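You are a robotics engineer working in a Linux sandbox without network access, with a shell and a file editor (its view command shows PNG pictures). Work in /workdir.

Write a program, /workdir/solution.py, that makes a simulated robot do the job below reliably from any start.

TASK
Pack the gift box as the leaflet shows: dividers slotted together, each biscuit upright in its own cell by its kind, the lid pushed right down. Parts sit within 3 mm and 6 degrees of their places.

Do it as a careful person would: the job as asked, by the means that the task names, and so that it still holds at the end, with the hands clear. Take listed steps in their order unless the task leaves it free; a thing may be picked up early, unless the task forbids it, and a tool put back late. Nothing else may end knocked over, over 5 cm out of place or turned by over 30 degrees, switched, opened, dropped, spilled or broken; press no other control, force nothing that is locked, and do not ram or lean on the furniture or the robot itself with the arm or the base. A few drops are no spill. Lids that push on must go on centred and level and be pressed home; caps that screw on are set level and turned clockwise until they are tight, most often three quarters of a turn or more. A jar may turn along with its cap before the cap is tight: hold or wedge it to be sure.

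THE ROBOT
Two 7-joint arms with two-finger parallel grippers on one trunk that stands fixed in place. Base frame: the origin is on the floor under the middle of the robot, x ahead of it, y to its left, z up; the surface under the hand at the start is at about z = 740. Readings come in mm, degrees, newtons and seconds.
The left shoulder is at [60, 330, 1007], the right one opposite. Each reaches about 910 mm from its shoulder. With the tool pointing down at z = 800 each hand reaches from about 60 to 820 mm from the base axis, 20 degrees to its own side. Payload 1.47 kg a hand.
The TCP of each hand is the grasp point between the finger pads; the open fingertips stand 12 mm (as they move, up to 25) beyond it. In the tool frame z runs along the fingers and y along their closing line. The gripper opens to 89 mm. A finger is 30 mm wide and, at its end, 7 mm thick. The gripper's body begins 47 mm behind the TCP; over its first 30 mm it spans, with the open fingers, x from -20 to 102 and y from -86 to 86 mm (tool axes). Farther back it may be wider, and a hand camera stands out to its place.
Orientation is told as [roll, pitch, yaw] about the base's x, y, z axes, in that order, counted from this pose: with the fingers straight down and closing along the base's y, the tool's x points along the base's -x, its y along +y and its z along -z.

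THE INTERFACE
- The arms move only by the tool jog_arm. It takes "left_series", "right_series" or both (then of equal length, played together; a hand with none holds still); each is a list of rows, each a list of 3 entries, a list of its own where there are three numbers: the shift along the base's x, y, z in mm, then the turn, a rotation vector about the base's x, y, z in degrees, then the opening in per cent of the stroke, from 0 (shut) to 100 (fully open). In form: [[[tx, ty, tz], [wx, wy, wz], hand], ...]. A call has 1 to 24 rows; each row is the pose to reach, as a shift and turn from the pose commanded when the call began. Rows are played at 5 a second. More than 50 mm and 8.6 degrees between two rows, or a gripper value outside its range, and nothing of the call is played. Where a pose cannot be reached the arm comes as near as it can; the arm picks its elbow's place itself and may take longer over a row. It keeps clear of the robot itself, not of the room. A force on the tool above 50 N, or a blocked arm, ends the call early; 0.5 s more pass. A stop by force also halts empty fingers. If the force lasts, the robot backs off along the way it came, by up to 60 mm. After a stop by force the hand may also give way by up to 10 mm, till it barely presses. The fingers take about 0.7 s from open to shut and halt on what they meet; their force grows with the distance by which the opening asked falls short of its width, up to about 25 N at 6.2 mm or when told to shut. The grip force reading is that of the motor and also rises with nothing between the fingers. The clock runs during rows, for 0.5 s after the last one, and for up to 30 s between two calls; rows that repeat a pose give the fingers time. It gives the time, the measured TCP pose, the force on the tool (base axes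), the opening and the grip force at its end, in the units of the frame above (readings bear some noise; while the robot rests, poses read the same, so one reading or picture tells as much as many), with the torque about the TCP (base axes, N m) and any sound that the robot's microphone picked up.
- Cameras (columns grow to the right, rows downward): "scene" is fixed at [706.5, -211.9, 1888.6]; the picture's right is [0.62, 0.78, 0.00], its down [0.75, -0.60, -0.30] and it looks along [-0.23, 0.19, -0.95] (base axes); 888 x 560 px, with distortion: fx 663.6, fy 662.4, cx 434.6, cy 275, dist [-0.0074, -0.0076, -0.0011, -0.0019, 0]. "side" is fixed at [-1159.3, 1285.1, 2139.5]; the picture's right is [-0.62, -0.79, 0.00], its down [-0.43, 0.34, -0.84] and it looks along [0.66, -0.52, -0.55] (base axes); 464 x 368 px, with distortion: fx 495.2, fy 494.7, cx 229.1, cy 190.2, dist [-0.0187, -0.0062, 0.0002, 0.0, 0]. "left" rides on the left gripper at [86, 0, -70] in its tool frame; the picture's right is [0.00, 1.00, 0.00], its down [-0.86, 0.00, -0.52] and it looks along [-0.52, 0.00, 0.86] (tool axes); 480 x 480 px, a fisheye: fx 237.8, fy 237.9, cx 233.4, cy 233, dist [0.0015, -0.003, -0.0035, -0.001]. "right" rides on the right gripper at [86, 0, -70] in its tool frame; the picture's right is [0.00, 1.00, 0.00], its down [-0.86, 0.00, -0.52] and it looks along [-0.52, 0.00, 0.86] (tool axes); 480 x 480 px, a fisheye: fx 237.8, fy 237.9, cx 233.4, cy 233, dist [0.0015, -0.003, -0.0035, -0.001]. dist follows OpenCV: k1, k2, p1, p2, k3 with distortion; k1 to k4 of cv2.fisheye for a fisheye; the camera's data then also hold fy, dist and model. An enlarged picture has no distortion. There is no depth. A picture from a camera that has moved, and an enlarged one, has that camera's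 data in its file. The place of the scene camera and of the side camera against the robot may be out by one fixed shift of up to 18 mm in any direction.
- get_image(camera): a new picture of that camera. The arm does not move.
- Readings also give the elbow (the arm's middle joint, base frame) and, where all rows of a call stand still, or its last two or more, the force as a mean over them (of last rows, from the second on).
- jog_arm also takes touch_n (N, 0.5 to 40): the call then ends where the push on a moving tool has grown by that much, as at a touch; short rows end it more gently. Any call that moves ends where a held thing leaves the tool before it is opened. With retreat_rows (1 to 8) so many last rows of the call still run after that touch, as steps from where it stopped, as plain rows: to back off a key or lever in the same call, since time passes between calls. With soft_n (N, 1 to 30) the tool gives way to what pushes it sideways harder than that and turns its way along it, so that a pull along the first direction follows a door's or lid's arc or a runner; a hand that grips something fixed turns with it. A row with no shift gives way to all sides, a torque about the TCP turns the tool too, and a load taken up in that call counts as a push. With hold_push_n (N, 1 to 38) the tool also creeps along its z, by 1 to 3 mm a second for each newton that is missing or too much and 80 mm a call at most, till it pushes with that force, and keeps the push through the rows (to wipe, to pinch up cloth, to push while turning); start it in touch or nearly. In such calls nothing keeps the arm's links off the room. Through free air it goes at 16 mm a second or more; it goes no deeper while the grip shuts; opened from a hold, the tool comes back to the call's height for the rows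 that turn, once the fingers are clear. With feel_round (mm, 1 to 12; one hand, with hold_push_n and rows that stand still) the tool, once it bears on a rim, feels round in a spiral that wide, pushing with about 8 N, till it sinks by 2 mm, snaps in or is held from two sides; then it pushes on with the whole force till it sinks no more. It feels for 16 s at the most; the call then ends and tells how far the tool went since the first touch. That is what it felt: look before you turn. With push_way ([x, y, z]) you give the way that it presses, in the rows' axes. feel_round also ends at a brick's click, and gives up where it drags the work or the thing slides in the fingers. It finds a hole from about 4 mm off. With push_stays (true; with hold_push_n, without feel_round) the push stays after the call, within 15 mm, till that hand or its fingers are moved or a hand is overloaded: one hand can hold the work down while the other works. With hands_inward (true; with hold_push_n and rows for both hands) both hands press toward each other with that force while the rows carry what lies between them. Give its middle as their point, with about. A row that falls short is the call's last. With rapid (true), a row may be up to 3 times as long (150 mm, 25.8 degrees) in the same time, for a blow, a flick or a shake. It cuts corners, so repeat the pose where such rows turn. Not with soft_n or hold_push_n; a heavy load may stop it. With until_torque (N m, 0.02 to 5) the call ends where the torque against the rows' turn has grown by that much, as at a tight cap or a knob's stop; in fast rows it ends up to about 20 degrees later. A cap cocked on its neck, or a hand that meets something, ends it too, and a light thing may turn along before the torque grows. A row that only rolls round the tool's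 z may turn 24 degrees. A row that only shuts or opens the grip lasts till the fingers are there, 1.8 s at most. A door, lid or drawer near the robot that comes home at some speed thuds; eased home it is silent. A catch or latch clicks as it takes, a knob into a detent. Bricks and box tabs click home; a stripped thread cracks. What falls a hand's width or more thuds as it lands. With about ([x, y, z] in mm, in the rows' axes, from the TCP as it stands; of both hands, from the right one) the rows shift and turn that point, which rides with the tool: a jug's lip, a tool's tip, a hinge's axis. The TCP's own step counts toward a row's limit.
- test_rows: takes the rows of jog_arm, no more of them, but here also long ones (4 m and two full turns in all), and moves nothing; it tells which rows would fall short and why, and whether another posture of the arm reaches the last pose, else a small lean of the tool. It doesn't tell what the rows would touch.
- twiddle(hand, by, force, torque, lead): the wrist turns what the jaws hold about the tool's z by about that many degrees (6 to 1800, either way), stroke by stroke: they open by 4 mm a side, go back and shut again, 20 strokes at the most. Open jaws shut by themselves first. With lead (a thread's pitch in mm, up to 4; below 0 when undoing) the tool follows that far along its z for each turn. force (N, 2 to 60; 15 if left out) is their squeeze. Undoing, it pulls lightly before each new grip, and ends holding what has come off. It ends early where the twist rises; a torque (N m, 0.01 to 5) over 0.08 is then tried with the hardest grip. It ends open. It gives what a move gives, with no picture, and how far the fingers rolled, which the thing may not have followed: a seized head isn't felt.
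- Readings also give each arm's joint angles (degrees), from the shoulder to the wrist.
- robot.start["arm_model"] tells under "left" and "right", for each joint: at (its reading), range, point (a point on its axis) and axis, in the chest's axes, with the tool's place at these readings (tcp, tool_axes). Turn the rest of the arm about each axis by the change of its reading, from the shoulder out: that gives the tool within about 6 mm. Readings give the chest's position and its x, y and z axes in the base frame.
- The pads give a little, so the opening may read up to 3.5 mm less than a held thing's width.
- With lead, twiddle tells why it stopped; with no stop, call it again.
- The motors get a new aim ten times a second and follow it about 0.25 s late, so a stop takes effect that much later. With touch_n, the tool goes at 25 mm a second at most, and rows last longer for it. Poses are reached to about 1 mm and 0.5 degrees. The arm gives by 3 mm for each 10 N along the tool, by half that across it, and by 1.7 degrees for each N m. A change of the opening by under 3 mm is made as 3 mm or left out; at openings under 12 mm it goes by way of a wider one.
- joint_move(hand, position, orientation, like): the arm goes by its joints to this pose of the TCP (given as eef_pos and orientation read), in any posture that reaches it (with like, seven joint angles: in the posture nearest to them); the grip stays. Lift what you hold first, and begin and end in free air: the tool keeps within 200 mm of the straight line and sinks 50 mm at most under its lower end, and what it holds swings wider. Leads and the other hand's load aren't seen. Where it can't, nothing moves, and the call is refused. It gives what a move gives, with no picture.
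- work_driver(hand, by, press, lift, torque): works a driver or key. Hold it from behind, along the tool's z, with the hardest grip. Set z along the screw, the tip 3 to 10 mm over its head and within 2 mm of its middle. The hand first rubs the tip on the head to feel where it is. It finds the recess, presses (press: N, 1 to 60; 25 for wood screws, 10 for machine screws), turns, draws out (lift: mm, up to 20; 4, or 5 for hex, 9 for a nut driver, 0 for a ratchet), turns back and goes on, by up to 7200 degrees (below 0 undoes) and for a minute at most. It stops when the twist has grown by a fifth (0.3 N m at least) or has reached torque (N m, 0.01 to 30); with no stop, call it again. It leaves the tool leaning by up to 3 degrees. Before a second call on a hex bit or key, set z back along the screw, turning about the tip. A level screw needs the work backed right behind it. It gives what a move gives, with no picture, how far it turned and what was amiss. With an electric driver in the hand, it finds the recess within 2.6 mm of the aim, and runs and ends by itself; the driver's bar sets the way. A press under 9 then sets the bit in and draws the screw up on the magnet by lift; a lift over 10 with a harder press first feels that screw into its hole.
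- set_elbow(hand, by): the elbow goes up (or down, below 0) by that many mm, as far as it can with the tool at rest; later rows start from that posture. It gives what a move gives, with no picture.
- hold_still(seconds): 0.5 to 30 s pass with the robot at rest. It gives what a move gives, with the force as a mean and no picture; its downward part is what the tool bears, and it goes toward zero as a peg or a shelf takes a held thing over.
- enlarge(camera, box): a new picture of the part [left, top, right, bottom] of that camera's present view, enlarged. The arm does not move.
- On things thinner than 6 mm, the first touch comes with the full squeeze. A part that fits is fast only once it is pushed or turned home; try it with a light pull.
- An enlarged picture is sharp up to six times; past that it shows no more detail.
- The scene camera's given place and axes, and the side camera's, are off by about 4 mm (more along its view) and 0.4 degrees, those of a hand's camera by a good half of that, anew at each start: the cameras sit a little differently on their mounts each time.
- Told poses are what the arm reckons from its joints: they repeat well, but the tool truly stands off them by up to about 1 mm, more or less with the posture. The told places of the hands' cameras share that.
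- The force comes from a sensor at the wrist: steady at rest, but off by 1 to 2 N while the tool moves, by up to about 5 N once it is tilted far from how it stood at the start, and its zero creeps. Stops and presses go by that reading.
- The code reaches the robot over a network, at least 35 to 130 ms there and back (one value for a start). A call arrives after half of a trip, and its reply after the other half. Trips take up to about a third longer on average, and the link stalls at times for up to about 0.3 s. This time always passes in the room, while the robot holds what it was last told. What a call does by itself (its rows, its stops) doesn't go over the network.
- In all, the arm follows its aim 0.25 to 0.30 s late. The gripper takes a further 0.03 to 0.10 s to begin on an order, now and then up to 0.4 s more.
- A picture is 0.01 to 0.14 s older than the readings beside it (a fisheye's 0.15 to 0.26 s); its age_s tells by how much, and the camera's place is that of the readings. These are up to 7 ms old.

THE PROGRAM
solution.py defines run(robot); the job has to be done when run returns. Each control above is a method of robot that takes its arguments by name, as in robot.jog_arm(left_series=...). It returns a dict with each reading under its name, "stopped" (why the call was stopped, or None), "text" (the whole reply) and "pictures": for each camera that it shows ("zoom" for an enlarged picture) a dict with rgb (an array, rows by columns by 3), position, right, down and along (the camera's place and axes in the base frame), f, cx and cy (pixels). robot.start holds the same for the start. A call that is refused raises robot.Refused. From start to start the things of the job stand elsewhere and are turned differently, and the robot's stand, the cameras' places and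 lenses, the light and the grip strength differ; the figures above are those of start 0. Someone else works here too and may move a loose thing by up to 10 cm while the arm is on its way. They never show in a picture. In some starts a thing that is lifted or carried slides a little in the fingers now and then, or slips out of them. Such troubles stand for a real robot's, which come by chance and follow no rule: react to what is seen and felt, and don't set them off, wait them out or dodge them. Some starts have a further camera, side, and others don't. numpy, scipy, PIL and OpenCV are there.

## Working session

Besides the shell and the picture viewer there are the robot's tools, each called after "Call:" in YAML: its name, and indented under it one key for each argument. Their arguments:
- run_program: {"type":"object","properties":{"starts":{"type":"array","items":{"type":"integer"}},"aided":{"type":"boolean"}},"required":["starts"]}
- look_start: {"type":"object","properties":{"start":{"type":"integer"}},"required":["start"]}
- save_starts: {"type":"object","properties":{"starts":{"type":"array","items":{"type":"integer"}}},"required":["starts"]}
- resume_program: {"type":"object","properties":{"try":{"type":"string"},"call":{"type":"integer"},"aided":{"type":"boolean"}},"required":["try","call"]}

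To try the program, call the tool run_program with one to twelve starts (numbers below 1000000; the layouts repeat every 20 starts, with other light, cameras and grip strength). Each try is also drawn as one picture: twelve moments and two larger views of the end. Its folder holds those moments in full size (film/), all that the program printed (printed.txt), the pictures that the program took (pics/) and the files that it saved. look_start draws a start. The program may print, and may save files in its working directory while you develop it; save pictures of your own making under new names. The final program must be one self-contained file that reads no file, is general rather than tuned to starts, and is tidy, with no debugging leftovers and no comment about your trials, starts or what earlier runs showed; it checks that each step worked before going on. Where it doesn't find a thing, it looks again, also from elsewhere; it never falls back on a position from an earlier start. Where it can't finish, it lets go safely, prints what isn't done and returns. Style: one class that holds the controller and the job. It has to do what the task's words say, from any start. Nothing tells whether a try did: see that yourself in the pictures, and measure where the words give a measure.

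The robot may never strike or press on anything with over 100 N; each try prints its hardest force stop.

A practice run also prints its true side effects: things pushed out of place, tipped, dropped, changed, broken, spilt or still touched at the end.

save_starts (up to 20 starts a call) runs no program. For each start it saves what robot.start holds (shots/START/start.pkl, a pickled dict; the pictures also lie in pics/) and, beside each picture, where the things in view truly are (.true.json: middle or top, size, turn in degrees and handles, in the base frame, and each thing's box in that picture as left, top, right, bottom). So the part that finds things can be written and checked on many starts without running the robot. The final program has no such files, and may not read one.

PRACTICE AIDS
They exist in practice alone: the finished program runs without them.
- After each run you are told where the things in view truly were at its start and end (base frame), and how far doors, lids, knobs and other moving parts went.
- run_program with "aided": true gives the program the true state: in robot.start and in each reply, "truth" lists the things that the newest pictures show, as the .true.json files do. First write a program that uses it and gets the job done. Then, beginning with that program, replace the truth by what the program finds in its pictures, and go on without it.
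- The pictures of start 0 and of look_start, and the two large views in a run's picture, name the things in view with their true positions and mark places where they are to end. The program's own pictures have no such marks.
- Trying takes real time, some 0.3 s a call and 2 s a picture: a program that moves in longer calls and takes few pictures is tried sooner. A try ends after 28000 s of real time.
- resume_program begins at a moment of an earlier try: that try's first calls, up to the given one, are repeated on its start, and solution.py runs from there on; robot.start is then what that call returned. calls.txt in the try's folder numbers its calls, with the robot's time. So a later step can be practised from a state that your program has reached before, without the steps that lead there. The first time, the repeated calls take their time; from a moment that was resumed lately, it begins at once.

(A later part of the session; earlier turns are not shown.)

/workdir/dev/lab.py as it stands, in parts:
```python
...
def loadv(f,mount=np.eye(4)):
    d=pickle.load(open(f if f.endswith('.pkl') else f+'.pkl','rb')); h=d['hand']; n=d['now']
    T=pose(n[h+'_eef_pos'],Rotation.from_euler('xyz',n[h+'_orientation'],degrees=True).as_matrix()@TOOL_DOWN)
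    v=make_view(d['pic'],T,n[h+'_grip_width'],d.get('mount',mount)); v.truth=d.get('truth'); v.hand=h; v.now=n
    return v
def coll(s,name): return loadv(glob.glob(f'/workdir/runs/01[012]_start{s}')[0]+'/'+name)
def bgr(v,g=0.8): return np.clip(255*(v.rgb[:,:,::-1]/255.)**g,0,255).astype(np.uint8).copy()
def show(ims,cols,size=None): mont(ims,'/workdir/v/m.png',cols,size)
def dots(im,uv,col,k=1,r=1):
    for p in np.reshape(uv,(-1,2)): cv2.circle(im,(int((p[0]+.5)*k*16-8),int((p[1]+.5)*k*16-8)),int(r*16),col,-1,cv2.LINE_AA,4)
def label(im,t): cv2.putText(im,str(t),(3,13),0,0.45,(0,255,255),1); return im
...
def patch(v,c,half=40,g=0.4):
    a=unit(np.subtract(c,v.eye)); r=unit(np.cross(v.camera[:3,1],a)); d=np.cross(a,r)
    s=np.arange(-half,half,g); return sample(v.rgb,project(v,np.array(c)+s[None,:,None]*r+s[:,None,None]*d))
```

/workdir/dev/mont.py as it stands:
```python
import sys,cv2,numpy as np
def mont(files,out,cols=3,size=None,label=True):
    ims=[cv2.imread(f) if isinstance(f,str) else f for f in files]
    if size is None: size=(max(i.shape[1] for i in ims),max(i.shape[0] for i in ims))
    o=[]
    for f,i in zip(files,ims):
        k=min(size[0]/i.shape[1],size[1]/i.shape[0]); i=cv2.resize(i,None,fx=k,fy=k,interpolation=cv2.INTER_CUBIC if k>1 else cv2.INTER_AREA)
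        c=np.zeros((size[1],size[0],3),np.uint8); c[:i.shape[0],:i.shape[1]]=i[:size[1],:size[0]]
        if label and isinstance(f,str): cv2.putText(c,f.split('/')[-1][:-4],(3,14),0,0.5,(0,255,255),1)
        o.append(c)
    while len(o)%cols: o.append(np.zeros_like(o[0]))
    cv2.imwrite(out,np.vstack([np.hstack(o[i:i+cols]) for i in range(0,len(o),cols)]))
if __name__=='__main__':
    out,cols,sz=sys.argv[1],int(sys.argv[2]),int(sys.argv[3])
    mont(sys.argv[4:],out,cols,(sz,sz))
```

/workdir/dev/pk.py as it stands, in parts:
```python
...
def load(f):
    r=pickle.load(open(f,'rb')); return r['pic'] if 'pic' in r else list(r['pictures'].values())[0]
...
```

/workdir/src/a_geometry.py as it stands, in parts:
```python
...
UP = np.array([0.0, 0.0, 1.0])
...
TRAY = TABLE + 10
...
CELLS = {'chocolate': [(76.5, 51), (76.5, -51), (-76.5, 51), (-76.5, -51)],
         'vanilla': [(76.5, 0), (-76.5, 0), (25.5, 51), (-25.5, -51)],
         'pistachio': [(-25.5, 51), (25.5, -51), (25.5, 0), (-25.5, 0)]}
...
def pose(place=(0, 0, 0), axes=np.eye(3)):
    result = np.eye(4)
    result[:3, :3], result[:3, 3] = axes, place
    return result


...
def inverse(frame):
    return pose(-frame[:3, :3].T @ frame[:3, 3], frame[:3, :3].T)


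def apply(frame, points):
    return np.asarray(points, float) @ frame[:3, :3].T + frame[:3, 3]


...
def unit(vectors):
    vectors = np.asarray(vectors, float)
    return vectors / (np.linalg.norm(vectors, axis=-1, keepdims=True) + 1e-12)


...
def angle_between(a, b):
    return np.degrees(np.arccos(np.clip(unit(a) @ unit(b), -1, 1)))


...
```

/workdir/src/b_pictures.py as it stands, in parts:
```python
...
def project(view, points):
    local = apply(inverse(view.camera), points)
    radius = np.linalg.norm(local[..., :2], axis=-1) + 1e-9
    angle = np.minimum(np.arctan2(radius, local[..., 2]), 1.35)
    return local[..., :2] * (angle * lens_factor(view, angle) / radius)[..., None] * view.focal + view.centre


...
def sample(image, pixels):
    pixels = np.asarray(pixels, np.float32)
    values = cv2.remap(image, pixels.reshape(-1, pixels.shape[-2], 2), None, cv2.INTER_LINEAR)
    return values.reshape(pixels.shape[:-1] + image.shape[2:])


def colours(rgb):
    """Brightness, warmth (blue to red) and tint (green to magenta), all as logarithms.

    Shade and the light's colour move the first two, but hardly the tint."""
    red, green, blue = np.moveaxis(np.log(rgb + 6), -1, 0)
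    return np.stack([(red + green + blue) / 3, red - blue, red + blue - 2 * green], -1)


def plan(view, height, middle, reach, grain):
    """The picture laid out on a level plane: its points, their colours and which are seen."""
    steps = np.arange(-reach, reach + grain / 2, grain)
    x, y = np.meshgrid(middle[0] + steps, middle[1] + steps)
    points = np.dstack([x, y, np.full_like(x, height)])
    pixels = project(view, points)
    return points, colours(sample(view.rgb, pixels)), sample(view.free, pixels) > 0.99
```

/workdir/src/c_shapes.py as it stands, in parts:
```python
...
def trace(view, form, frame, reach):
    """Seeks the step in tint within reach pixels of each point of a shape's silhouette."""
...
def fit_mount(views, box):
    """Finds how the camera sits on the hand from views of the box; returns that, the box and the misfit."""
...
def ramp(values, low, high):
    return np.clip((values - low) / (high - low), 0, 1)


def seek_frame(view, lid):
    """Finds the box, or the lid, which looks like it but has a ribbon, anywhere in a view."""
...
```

View /workdir/v/m.png

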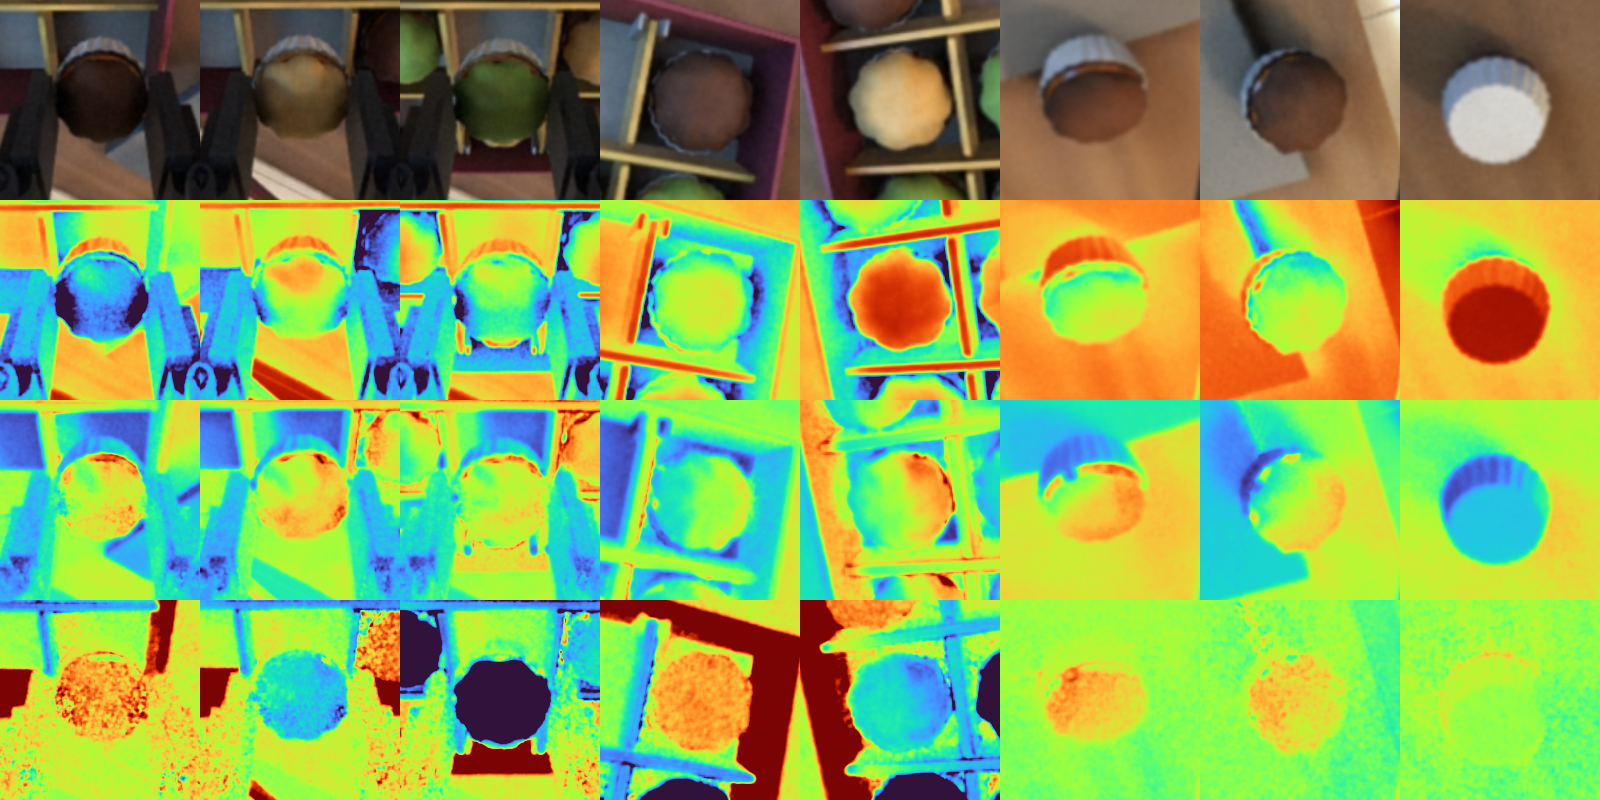

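```bash
cd /workdir && cat > src/d_biscuits.py <<'E'


# ---------------------------------------------------------------- biscuits

# A biscuit as rings (radius, height over its middle): the iced top and the paper cup.
ICING = np.array([(19.4, -1.2), (19.5, 4.5), (18.2, 8.2), (14.8, 12.2), (8, 15.2), (0, 16)])
CUP = np.array([(17, -16), (20.6, -1.5)])
AROUND = np.column_stack([f(np.linspace(0, 2 * np.pi, 32, endpoint=False)) for f in (np.cos, np.sin)])
CONTRAST = np.array([2.0, 2.5, 3.5])  # the weights of brightness, warmth and tint
PATCH, PATCH_GRAIN = 60, 0.5


def likeness(colour, kind):
    """How well colours suit a kind's icing, the icing of any kind (None) or the paper 'cup', from 0 to 1."""
    warmth, tint = colour[..., 1], colour[..., 2]
    if kind is None:
        return np.max([likeness(colour, other) for other in CELLS], 0)
    if kind == 'cup':
        return ramp(warmth, 0.5, 0.25) * ramp(np.abs(tint), 0.25, 0.12) * ramp(colour[..., 0], 3.6, 4.2)
    if kind == 'pistachio':
        return ramp(tint, -0.4, -0.65)
    if kind == 'vanilla':
        return ramp(tint, -0.06, -0.16) * ramp(tint, -0.7, -0.55)
    return ramp(tint, 0.04, 0.12) * ramp(tint, 0.55, 0.4) * ramp(warmth, 0, 0.25)


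def seek_biscuits(view, height=TRAY + 18):
    """Round patches of a biscuit's size and colour: (kind, place); the kind is None where only the cup shows."""
    grain = 2
    points, colour, seen = plan(view, height, view.eye, 420, grain)
    smooth, inside = (cv2.GaussianBlur(colour, (0, 0), size / grain) for size in (2, 6))
    rings = [np.roll(smooth, tuple(np.int32(way * 28 / grain)), (0, 1)) for way in AROUND[::2]]
    contrasts = np.sort([np.linalg.norm((inside - ring) * CONTRAST, axis=-1).clip(0, 1.5) for ring in rings], 0)
    score = cv2.GaussianBlur(np.float32(contrasts[:8].mean(0)), (0, 0), 2)
    darker = np.median([ring[..., 0] for ring in rings], 0) - inside[..., 0]
    whole = cv2.erode(np.uint8(seen), cv2.getStructuringElement(cv2.MORPH_ELLIPSE, (19, 19))) > 0
    found = []
    for row, column in np.argwhere((score > 0.45) & (score == cv2.dilate(score, np.ones((17, 17)))) & whole):
        core = smooth[row - 5:row + 6, column - 5:column + 6]
        likes = {kind: likeness(core, kind).mean() for kind in CELLS}
        likes[None] = likeness(core, 'cup').mean() * (darker[row, column] < -0.25)
        likes['chocolate'] *= darker[row, column] > -0.35
        kind = max(likes, key=likes.get)
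        if likes[kind] > 0.4:
            found.append((kind, points[row, column]))
    return found


def face_on(view, place, kind):
    """The part of a view round a place, as if seen face on."""
    toward = unit(view.eye - place)
    across = unit(np.cross(toward, view.camera[:3, 1]))
    frame = pose(place, np.column_stack([across, np.cross(toward, across), toward]))
    x, y = np.meshgrid(*[np.arange(-PATCH, PATCH, PATCH_GRAIN)] * 2)
    pixels = project(view, apply(frame, np.dstack([x, y, 0 * x])))
    colour = colours(cv2.GaussianBlur(sample(view.rgb, pixels), (0, 0), 0.8))
    smooth = cv2.GaussianBlur(colour, (0, 0), 1.5)
    return SimpleNamespace(frame=frame, distance=np.linalg.norm(view.eye - place), free=sample(view.free, pixels),
                           colour=np.float32(colour * CONTRAST),
                           likes=[np.float32(likeness(smooth, part)) for part in (kind, 'cup')])


def silhouette(patch, rings, places, axes):
    """The outline of a stack of rings in a patch, for many poses at once: poses by directions by 2."""
    places, axes = apply(inverse(patch.frame), places), axes @ patch.frame[:3, :3]
    ways = np.column_stack([AROUND, np.zeros(len(AROUND))])
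    radial = unit(ways - (axes @ ways.T)[..., None] * axes[:, None])
    points = (places[:, None, None] + rings[:, 1:] * axes[:, None, None] + rings[:, :1] * radial[:, :, None])
    flat = points[..., :2] * patch.distance / (patch.distance - points[..., 2:])
    outermost = np.argmax(np.einsum('pkri,ki->pkr', flat, AROUND), -1)
    return np.take_along_axis(flat, outermost[..., None, None], 2)[:, :, 0]


def evidence(patch, places, axes):
    """How well a patch bears out each of many poses of a biscuit; about 1 for a true one."""
    def read(image, points):
        return sample(image, (points + PATCH) / PATCH_GRAIN)

    outlines = [silhouette(patch, rings, places, axes) for rings in (ICING, CUP)]
    facing = axes @ patch.frame[:3, 2]
    total = 0
    for own, other, like, in_front in zip(outlines, outlines[::-1], patch.likes, (facing > 0, facing <= 0)):
        beyond = np.max(own @ AROUND.T - np.sum(other * AROUND, -1)[:, None], -1)
        shown = np.where(in_front[:, None], 1, ramp(beyond, 0.5, 2.5)) * read(patch.free, own)
        step = np.linalg.norm(read(patch.colour, own - AROUND * 1.1) - read(patch.colour, own + AROUND * 1.1), axis=-1)
        inner, outer = read(like, own - AROUND * 3.5), read(like, own + AROUND * 3.5)
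        worth = np.tanh(step) * (0.4 + 0.6 * inner) + 0.25 * (inner - outer) - 0.25
        total = total + np.mean(shown * worth, 1) * np.where(in_front, 1, 0.6)
    return total


def fit_biscuit(views, kind, place, axis, spread, sway, rounds=10):
    """Searches round a pose; spread (3 by 3) scales the random shifts, sway the random turns of the axis."""
    patches = [face_on(view, place, kind) for view in views]
    random = np.random.default_rng(0)
    middle = np.concatenate([place, axis])
    scatter = np.block([[np.asarray(spread), np.zeros((3, 3))], [np.zeros((3, 3)), np.radians(sway) * np.eye(3)]])
    steps = random.standard_normal((300, 6)) @ scatter
    for _ in range(rounds):
        tries = middle + steps
        tries[:, 3:] = unit(tries[:, 3:])
        scores = np.mean([evidence(patch, tries[:, :3], tries[:, 3:]) for patch in patches], 0)
        best = tries[np.argsort(-scores)[:20]]
        steps = random.standard_normal((150, 20)) @ (best - (middle + best.mean(0)) / 2) / np.sqrt(20)
        middle = best.mean(0)
    return SimpleNamespace(kind=kind, place=middle[:3], axis=unit(middle[3:]), score=scores.max())
E
cat > dev/t2.py <<'E'
from lab import *
def mountfor(s):
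    tb=[t for t in coll(s,'L1').truth if t['name']=='gift box'][0]
    return np.eye(4)
def special(s):
    a,b=coll(s,'L1').truth,coll(s,'L2').truth
    bis=list({tuple(t['centre']):t for t in a+b if 'bisc' in t['name']}.values())
    bis.sort(key=lambda t: -(t['tilt'] + 0.5 * (t['centre'][2] < 760) + 0.4 * ((t['centre'][0] * 7 + t['centre'][1] * 3) % 10) / 10))
    return bis[:3]
def drawb(v,b,half=40,g=0.5):
    p=face_on(v,b.place,b.kind); x,y=np.meshgrid(*[np.arange(-half,half,g)]*2)
    im=sample(bgr(v),project(v,apply(p.frame,np.dstack([x,y,0*x]))))
    for r,c in((ICING,(0,0,255)),(CUP,(255,0,0))): dots(im,(silhouette(p,r,b.place[None],b.axis[None])[0]+half)/g,c,1,0.9)
    return im[::-1].copy()
if __name__=='__main__':
  ims=[]
  for s in range(20,40):
    for i,t in enumerate(special(s)):
        V=[coll(s,f'B{i}{c}') for c in 'abc']; kind=t['name'].split()[0]
        t0=time.time(); c=np.array(t['centre'])+[4,-3,3]
        b=fit_biscuit(V,kind if t['tilt']<90 else None,c,UP*(1 if t['tilt']<90 else -1),np.eye(3)*5,20)
        print(s,kind[:4],t['tilt'],'->',round(angle_between(b.axis,UP),1),b.place-t['centre'],round(b.score,2),end=' | ' if i<2 else ' %.1f\n'%(time.time()-t0))
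        if t['tilt']>0 or (s<24): ims+=[label(drawb(v,b),s) for v in V]
  show(ims,9)
E
cd dev; python3 t2.py
```

```text
20 vani 0 -> 16.8 [-1.01 -1.4  -0.63] 0.69 | 20 choc 0 -> 12.4 [-0.16 -0.54 -2.21] 0.67 | 20 vani 0 -> 9.2 [-1.05 -1.56  0.07] 0.68 0.3
21 vani 0 -> 5.8 [ 0.86 -0.83 -3.  ] 0.77 | 21 pist 0 -> 7.5 [ 0.45 -0.4  -2.63] 0.94 | 21 vani 0 -> 3.9 [ 0.42 -1.64 -3.44] 0.74 0.3
22 choc 29 -> 40.8 [0.94 0.65 0.12] 0.55 | 22 pist 0 -> 2.6 [1.58 0.95 2.3 ] 0.92 | 22 pist 0 -> 5.2 [1.26 0.54 1.87] 0.95 0.4
23 choc 0 -> 2.6 [0.4  2.17 3.42] 0.81 | 23 vani 0 -> 4.4 [0.33 2.87 4.32] 0.79 | 23 choc 0 -> 5.8 [0.81 2.34 3.95] 0.8 0.4
24 pist 0 -> 8.3 [0.37 2.07 1.19] 0.89 | 24 pist 0 -> 8.0 [-0.38  1.99  1.01] 0.91 | 24 pist 0 -> 5.1 [0.31 2.75 1.71] 0.88 0.4
25 vani 0 -> 7.7 [ 1.34  1.64 -2.75] 0.77 | 25 choc 0 -> 20.4 [ 1.58  0.91 -4.58] 0.62 | 25 pist 0 -> 4.6 [ 1.63  1.63 -3.02] 0.92 0.4
26 pist 180 -> 153.4 [-2.64 -0.24  0.34] 0.72 | 26 pist 180 -> 154.1 [-2.25 -0.7   0.49] 0.63 | 26 vani 0 -> 9.3 [-1.31 -0.3  -1.23] 0.67 0.4
27 choc 0 -> 3.9 [-1.33 -1.07  1.54] 0.66 | 27 vani 0 -> 7.2 [-1.25 -0.46  3.36] 0.77 | 27 choc 0 -> 3.8 [-0.88 -0.87  2.9 ] 0.65 0.4
28 pist 0 -> 7.6 [ 0.53 -0.96  2.14] 0.85 | 28 vani 0 -> 21.2 [ 0.49 -0.72  1.58] 0.67 | 28 pist 0 -> 7.5 [ 0.28 -0.82  2.3 ] 0.84 0.4
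29 pist 27 -> 35.1 [-2.11 -0.33  3.65] 0.87 | 29 choc 0 -> 6.5 [-2.4   0.42  2.26] 0.58 | 29 vani 0 -> 26.5 [-1.29  1.34  1.6 ] 0.63 0.3
30 pist 22 -> 21.4 [ 2.39 -0.6  -1.52] 0.95 | 30 vani 0 -> 5.5 [ 2.4   0.56 -1.88] 0.79 | 30 pist 0 -> 3.6 [ 2.4   0.35 -2.16] 0.95 0.5
31 choc 0 -> 6.6 [ 2.52 -2.04 -2.  ] 0.57 | 31 vani 0 -> 8.5 [ 2.51 -2.28 -0.51] 0.66 | 31 pist 0 -> 11.1 [ 2.41 -1.53 -0.82] 0.85 0.3
32 choc 23 -> 14.7 [ 1.58 -4.53  2.88] 0.45 | 32 vani 0 -> 21.1 [ 1.49 -1.65  0.9 ] 0.58 | 32 vani 0 -> 16.7 [ 1.61 -1.72  0.96] 0.57 0.4
33 choc 0 -> 16.0 [-2.57 -2.2   1.39] 0.63 | 33 vani 0 -> 4.7 [-2.44 -1.69  2.58] 0.69 | 33 choc 0 -> 5.0 [-2.43 -1.28  2.65] 0.66 0.4
34 pist 27 -> 25.0 [1.14 0.86 2.85] 0.92 | 34 choc 0 -> 14.9 [0.24 0.93 3.08] 0.69 | 34 choc 0 -> 9.0 [0.61 0.85 1.78] 0.61 0.3
35 choc 180 -> 172.6 [1.82 0.24 3.86] 0.85 | 35 pist 23 -> 19.3 [ 2.   -0.32  4.05] 0.95 | 35 pist 0 -> 9.8 [ 1.37 -0.69  3.9 ] 0.94 0.3
36 vani 0 -> 9.3 [ 2.63 -2.6   1.29] 0.57 | 36 pist 0 -> 3.8 [ 2.99 -2.1   2.14] 0.75 | 36 choc 0 -> 9.4 [ 3.05 -3.32  2.65] 0.51 0.3
37 pist 29 -> 12.2 [ 1.59 -3.2   3.75] 0.76 | 37 choc 27 -> 37.8 [ 1.98 -2.25 -0.21] 0.54 | 37 vani 0 -> 8.0 [ 2.07 -2.93  3.08] 0.58 0.4
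38 pist 0 -> 13.4 [ 0.44 -1.85 -1.29] 0.94 | 38 pist 0 -> 6.4 [-0.43 -2.31 -1.92] 0.95 | 38 pist 0 -> 12.3 [ 0.25 -2.21 -1.47] 0.94 0.3
39 pist 24 -> 15.7 [ 2.52 -1.26 -1.56] 0.86 | 39 vani 0 -> 13.7 [ 1.37 -0.42 -1.5 ] 0.66 | 39 vani 0 -> 14.1 [ 1.72 -0.25 -1.25] 0.66 0.3
```

View /workdir/v/m.png

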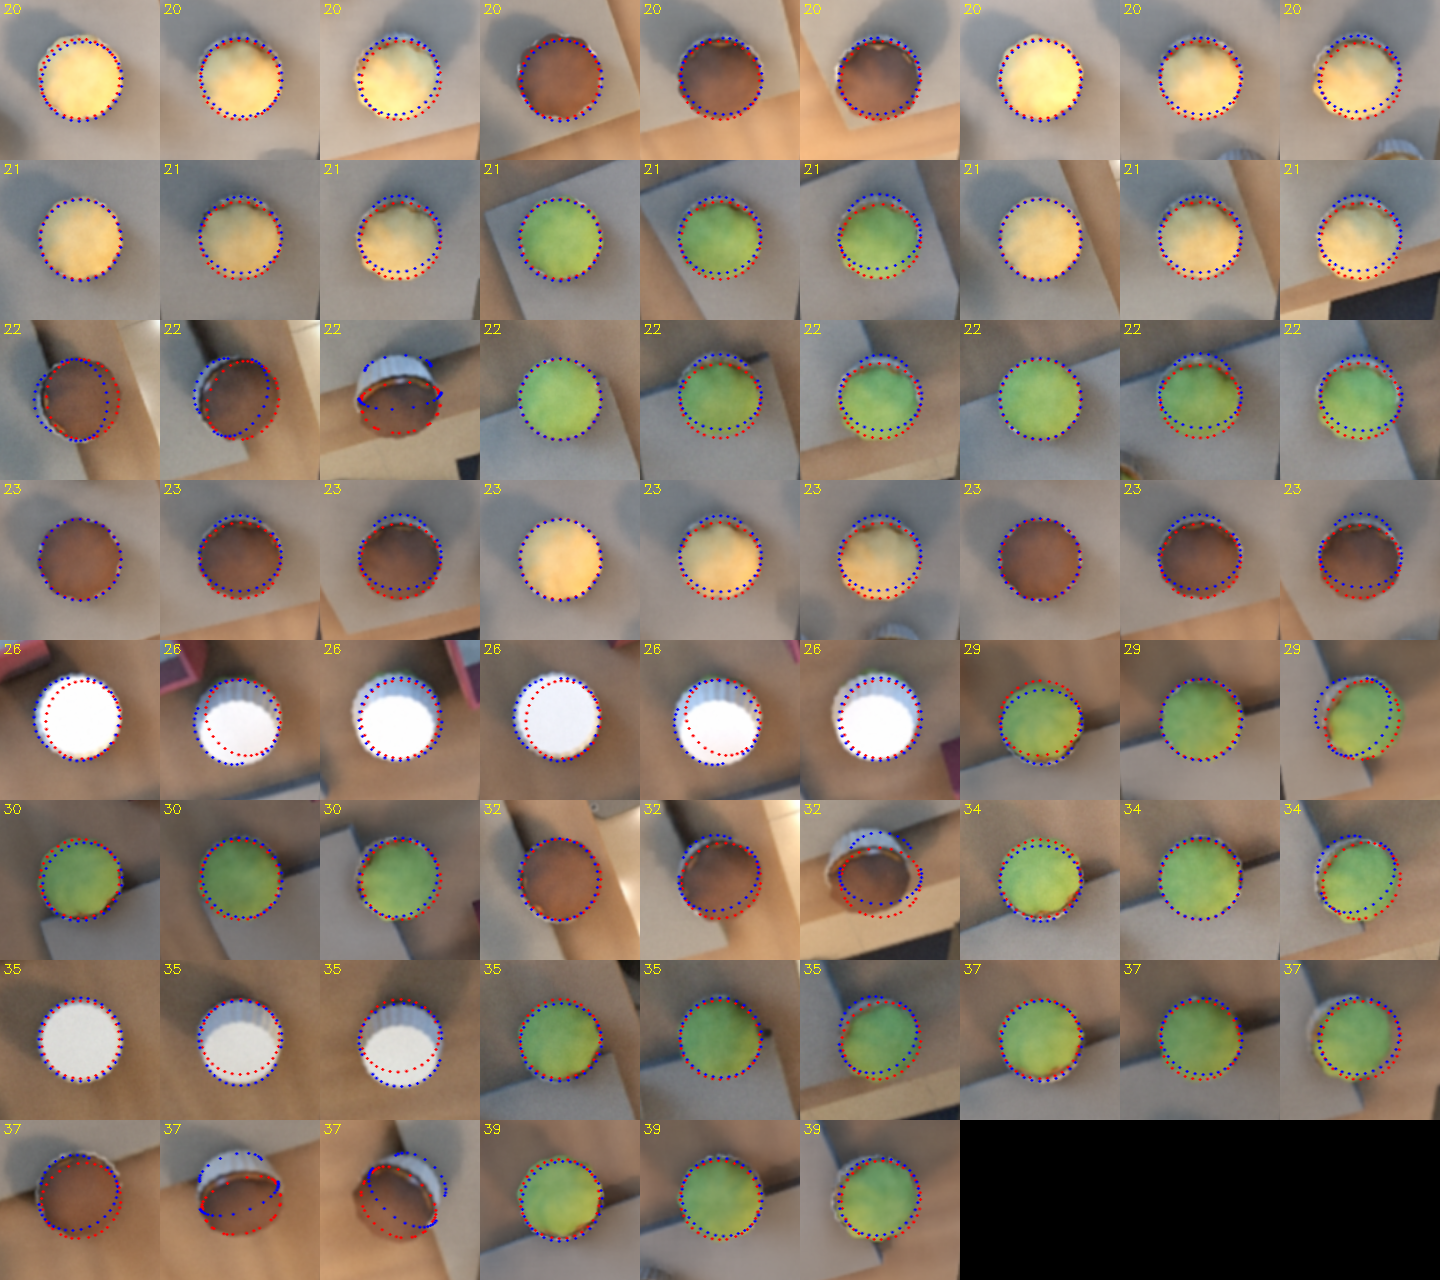

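```bash
cd /workdir/dev; cat > t3.py <<'E'
from t2 import *
M={}
for s in range(20,40):
    V=[coll(s,n) for n in['L1','L2']+[f'B{i}{c}' for i in range(3) for c in 'abc']]
    box=seek_frame(V[0],False)
    V=[v for v in V if len(trace(v,BOX_SHAPE,box,9).rays)>50]
    m,f,share=fit_mount(V,box); M[s]=m
    tb=[t for t in V[0].truth if t['name']=='gift box'][0]
    print(s,len(V),m[:3,3],Rotation.from_matrix(m[:3,:3]).as_rotvec(degrees=True),f[:2,3]-tb['centre'][:2],round(share,2))
pickle.dump(M,open('mounts.pkl','wb'))
E
python3 t3.py; cat > t4.py <<'E'
from t2 import *
M=pickle.load(open('mounts.pkl','rb'))
def cv(s,n): return loadv(glob.glob(f'/workdir/runs/01[012]_start{s}')[0]+'/'+n,M[s])
if __name__=='__main__':
  ims=[]
  for s in range(20,40):
    for i,t in enumerate(special(s)):
        V=[cv(s,f'B{i}{c}') for c in 'abc']; kind=t['name'].split()[0]
        c=np.array(t['centre'])+[4,-3,3]
        b=fit_biscuit(V,kind if t['tilt']<90 else None,c,UP*(1 if t['tilt']<90 else -1),np.eye(3)*5,20)
        print(kind[:1],t['tilt'],'>',round(angle_between(b.axis,UP)),(b.place-t['centre']).round(1),round(b.score,2),end=' | ' if i<2 else ' %d\n'%s)
        if t['tilt']>0 or (s<24): ims+=[label(drawb(v,b),s) for v in V]
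  show(ims,9)
E
python3 t4.py
```

```text
20 2 [4.33 4.   2.66] [ 0.22 -0.35 -0.  ] [-1.95  1.43] 1.0
21 4 [ 0.62  1.73 -3.42] [ 0.03  0.32 -0.03] [-0.74 -0.11] 0.86
22 7 [ 0.41 -1.67 -1.01] [-0.24  0.56  0.07] [0.53 0.13] 0.98
23 3 [ 1.75 -1.01  3.59] [0.34 0.03 0.56] [-4.5   2.36] 1.0
24 9 [-1.16 -2.15 -3.08] [-0.32  0.18  0.01] [0.55 1.43] 0.51
25 3 [ 0.59  5.24 -2.61] [ 0.16 -0.01  0.03] [1.79 2.81] 0.99
26 7 [0.16 1.8  2.48] [-0.15 -0.05  0.28] [-0.28  1.35] 0.84
27 2 [3.26 1.61 6.01] [ 0.45 -0.42 -0.  ] [-1.32  0.79] 0.98
28 5 [ 1.04 -1.05  3.56] [-0.41  0.15 -0.1 ] [ 0.08 -0.4 ] 0.9
29 6 [-2.87 -2.41 -0.47] [-0.04  0.29 -0.03] [-0.45 -0.12] 0.79
30 6 [ 0.08  2.59 -0.7 ] [ 0.27  0.57 -0.13] [2.07 0.11] 0.86
31 4 [0.04 2.95 0.44] [ 0.31  0.78 -0.98] [ 3.52 -2.2 ] 0.84
32 2 [0.54 3.34 7.5 ] [ 0.5   0.   -0.01] [ 1.96 -0.83] 0.99
33 2 [-1.76 -0.72  5.1 ] [-0.03  0.03  0.  ] [ 0.27 -1.53] 1.0
34 5 [1.58 0.31 2.21] [ 0.28  0.07 -0.02] [-1.82  1.7 ] 0.93
35 5 [ 1.13 -3.05 -1.29] [-0.29  0.17  0.09] [ 0.16 -1.22] 0.93
36 4 [1.55 1.27 4.46] [ 0.08  0.24 -0.24] [ 3.39 -0.34] 0.78
37 4 [3.49 3.23 6.85] [-0.33 -0.13 -0.09] [1.08 3.27] 0.92
38 8 [-1.41  1.43  1.23] [-0.02  0.11  0.06] [0.76 0.45] 1.0
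39 5 [0.53 2.42 1.3 ] [ 0.08  0.24 -0.14] [1.53 1.23] 0.94
v 0 > 5 [-3.3  1.3  0.7] 0.65 | c 0 > 48 [-2.3  2.2  0.3] 0.59 | v 0 > 3 [-3.3  1.5  1.2] 0.66 20
v 0 > 8 [-0.6 -1.1  0.2] 0.81 | p 0 > 16 [-1.1 -0.5  0.5] 0.94 | v 0 > 17 [-1.  -1.9 -0.3] 0.77 21
c 29 > 30 [-0.6 -0.3 -0.2] 0.63 | p 0 > 7 [ 0.2 -0.3  0.6] 0.97 | p 0 > 8 [ 0.1 -0.6  0.5] 0.97 22
c 0 > 3 [-1.   1.9 -1.2] 0.82 | v 0 > 12 [-1.8  3.1 -0.4] 0.78 | c 0 > 2 [-1.1  2.8 -1.4] 0.8 23
p 0 > 7 [0.9 0.8 0.3] 0.96 | p 0 > 8 [0.4 1.  0.4] 0.94 | p 0 > 9 [0.4 1.6 1.5] 0.94 24
v 0 > 3 [0.9 2.7 4.2] 0.73 | c 0 > 22 [1.8 3.  0.8] 0.5 | p 0 > 13 [1.4 2.7 4.4] 0.85 25
p 180 > 170 [-1.2  1.6  1.1] 0.86 | p 180 > 180 [-0.3  0.6  0.9] 0.78 | v 0 > 16 [-0.9  1.3  0.7] 0.8 26
c 0 > 5 [-2.9  1.7 -0.7] 0.52 | v 0 > 2 [-2.8  2.1  0.2] 0.63 | c 0 > 9 [-2.5  1.8  0.4] 0.5 27
p 0 > 16 [-0.6 -0.2  0.3] 0.95 | v 0 > 15 [-0.2  0.3 -0.2] 0.79 | p 0 > 3 [-0.9 -0.1  0.1] 0.94 28
p 27 > 23 [-0.4 -1.3  0.8] 0.98 | c 0 > 2 [-0.9 -1.5  0.1] 0.77 | v 0 > 17 [-0.3 -0.9  1. ] 0.79 29
p 22 > 18 [ 1.7 -0.3  0.8] 0.97 | v 0 > 2 [1.2 1.  0.2] 0.8 | p 0 > 8 [ 1.2  0.7 -0.6] 0.96 30
c 0 > 6 [ 1.4 -1.1  0.6] 0.7 | v 0 > 14 [ 1.5 -0.9  1.5] 0.76 | p 0 > 6 [ 1.7 -1.2  0.9] 0.96 31
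c 23 > 14 [ 2.3  0.6 -1. ] 0.56 | v 0 > 7 [1.8 1.8 0.2] 0.74 | v 0 > 3 [1.9 1.5 0.7] 0.75 32
c 0 > 3 [-0.1 -1.1  0.2] 0.71 | v 0 > 18 [-0.6 -0.4  0.1] 0.77 | c 0 > 5 [-0.4 -0.7 -0.3] 0.73 33
p 27 > 19 [-0.2  1.   0.8] 0.97 | c 0 > 4 [-1.2  1.4  0.7] 0.75 | c 0 > 4 [-1.   1.2  0.5] 0.71 34
c 180 > 171 [-0.3 -1.   0.8] 0.82 | p 23 > 24 [ 0.9 -1.5  0.6] 0.96 | p 0 > 8 [ 0.1 -1.9  0.6] 0.97 35
v 0 > 5 [ 1.6 -0.1  0.2] 0.77 | p 0 > 7 [ 1.8 -0.5  0.9] 0.95 | c 0 > 4 [ 2.  -0.5  0.8] 0.74 36
p 29 > 39 [0.  2.1 3.9] 0.77 | c 27 > 27 [0.4 3.2 0.1] 0.51 | v 0 > 24 [0.9 2.8 2.5] 0.62 37
p 0 > 15 [ 1.5 -0.7  0.5] 0.96 | p 0 > 10 [ 1.1 -1.5 -0.4] 0.99 | p 0 > 8 [ 1.8 -1.2 -0. ] 0.96 38
p 24 > 20 [2.1 0.1 0.5] 0.97 | v 0 > 15 [0.9 1.  0.7] 0.81 | v 0 > 17 [1.2 1.2 0.7] 0.8 39
```

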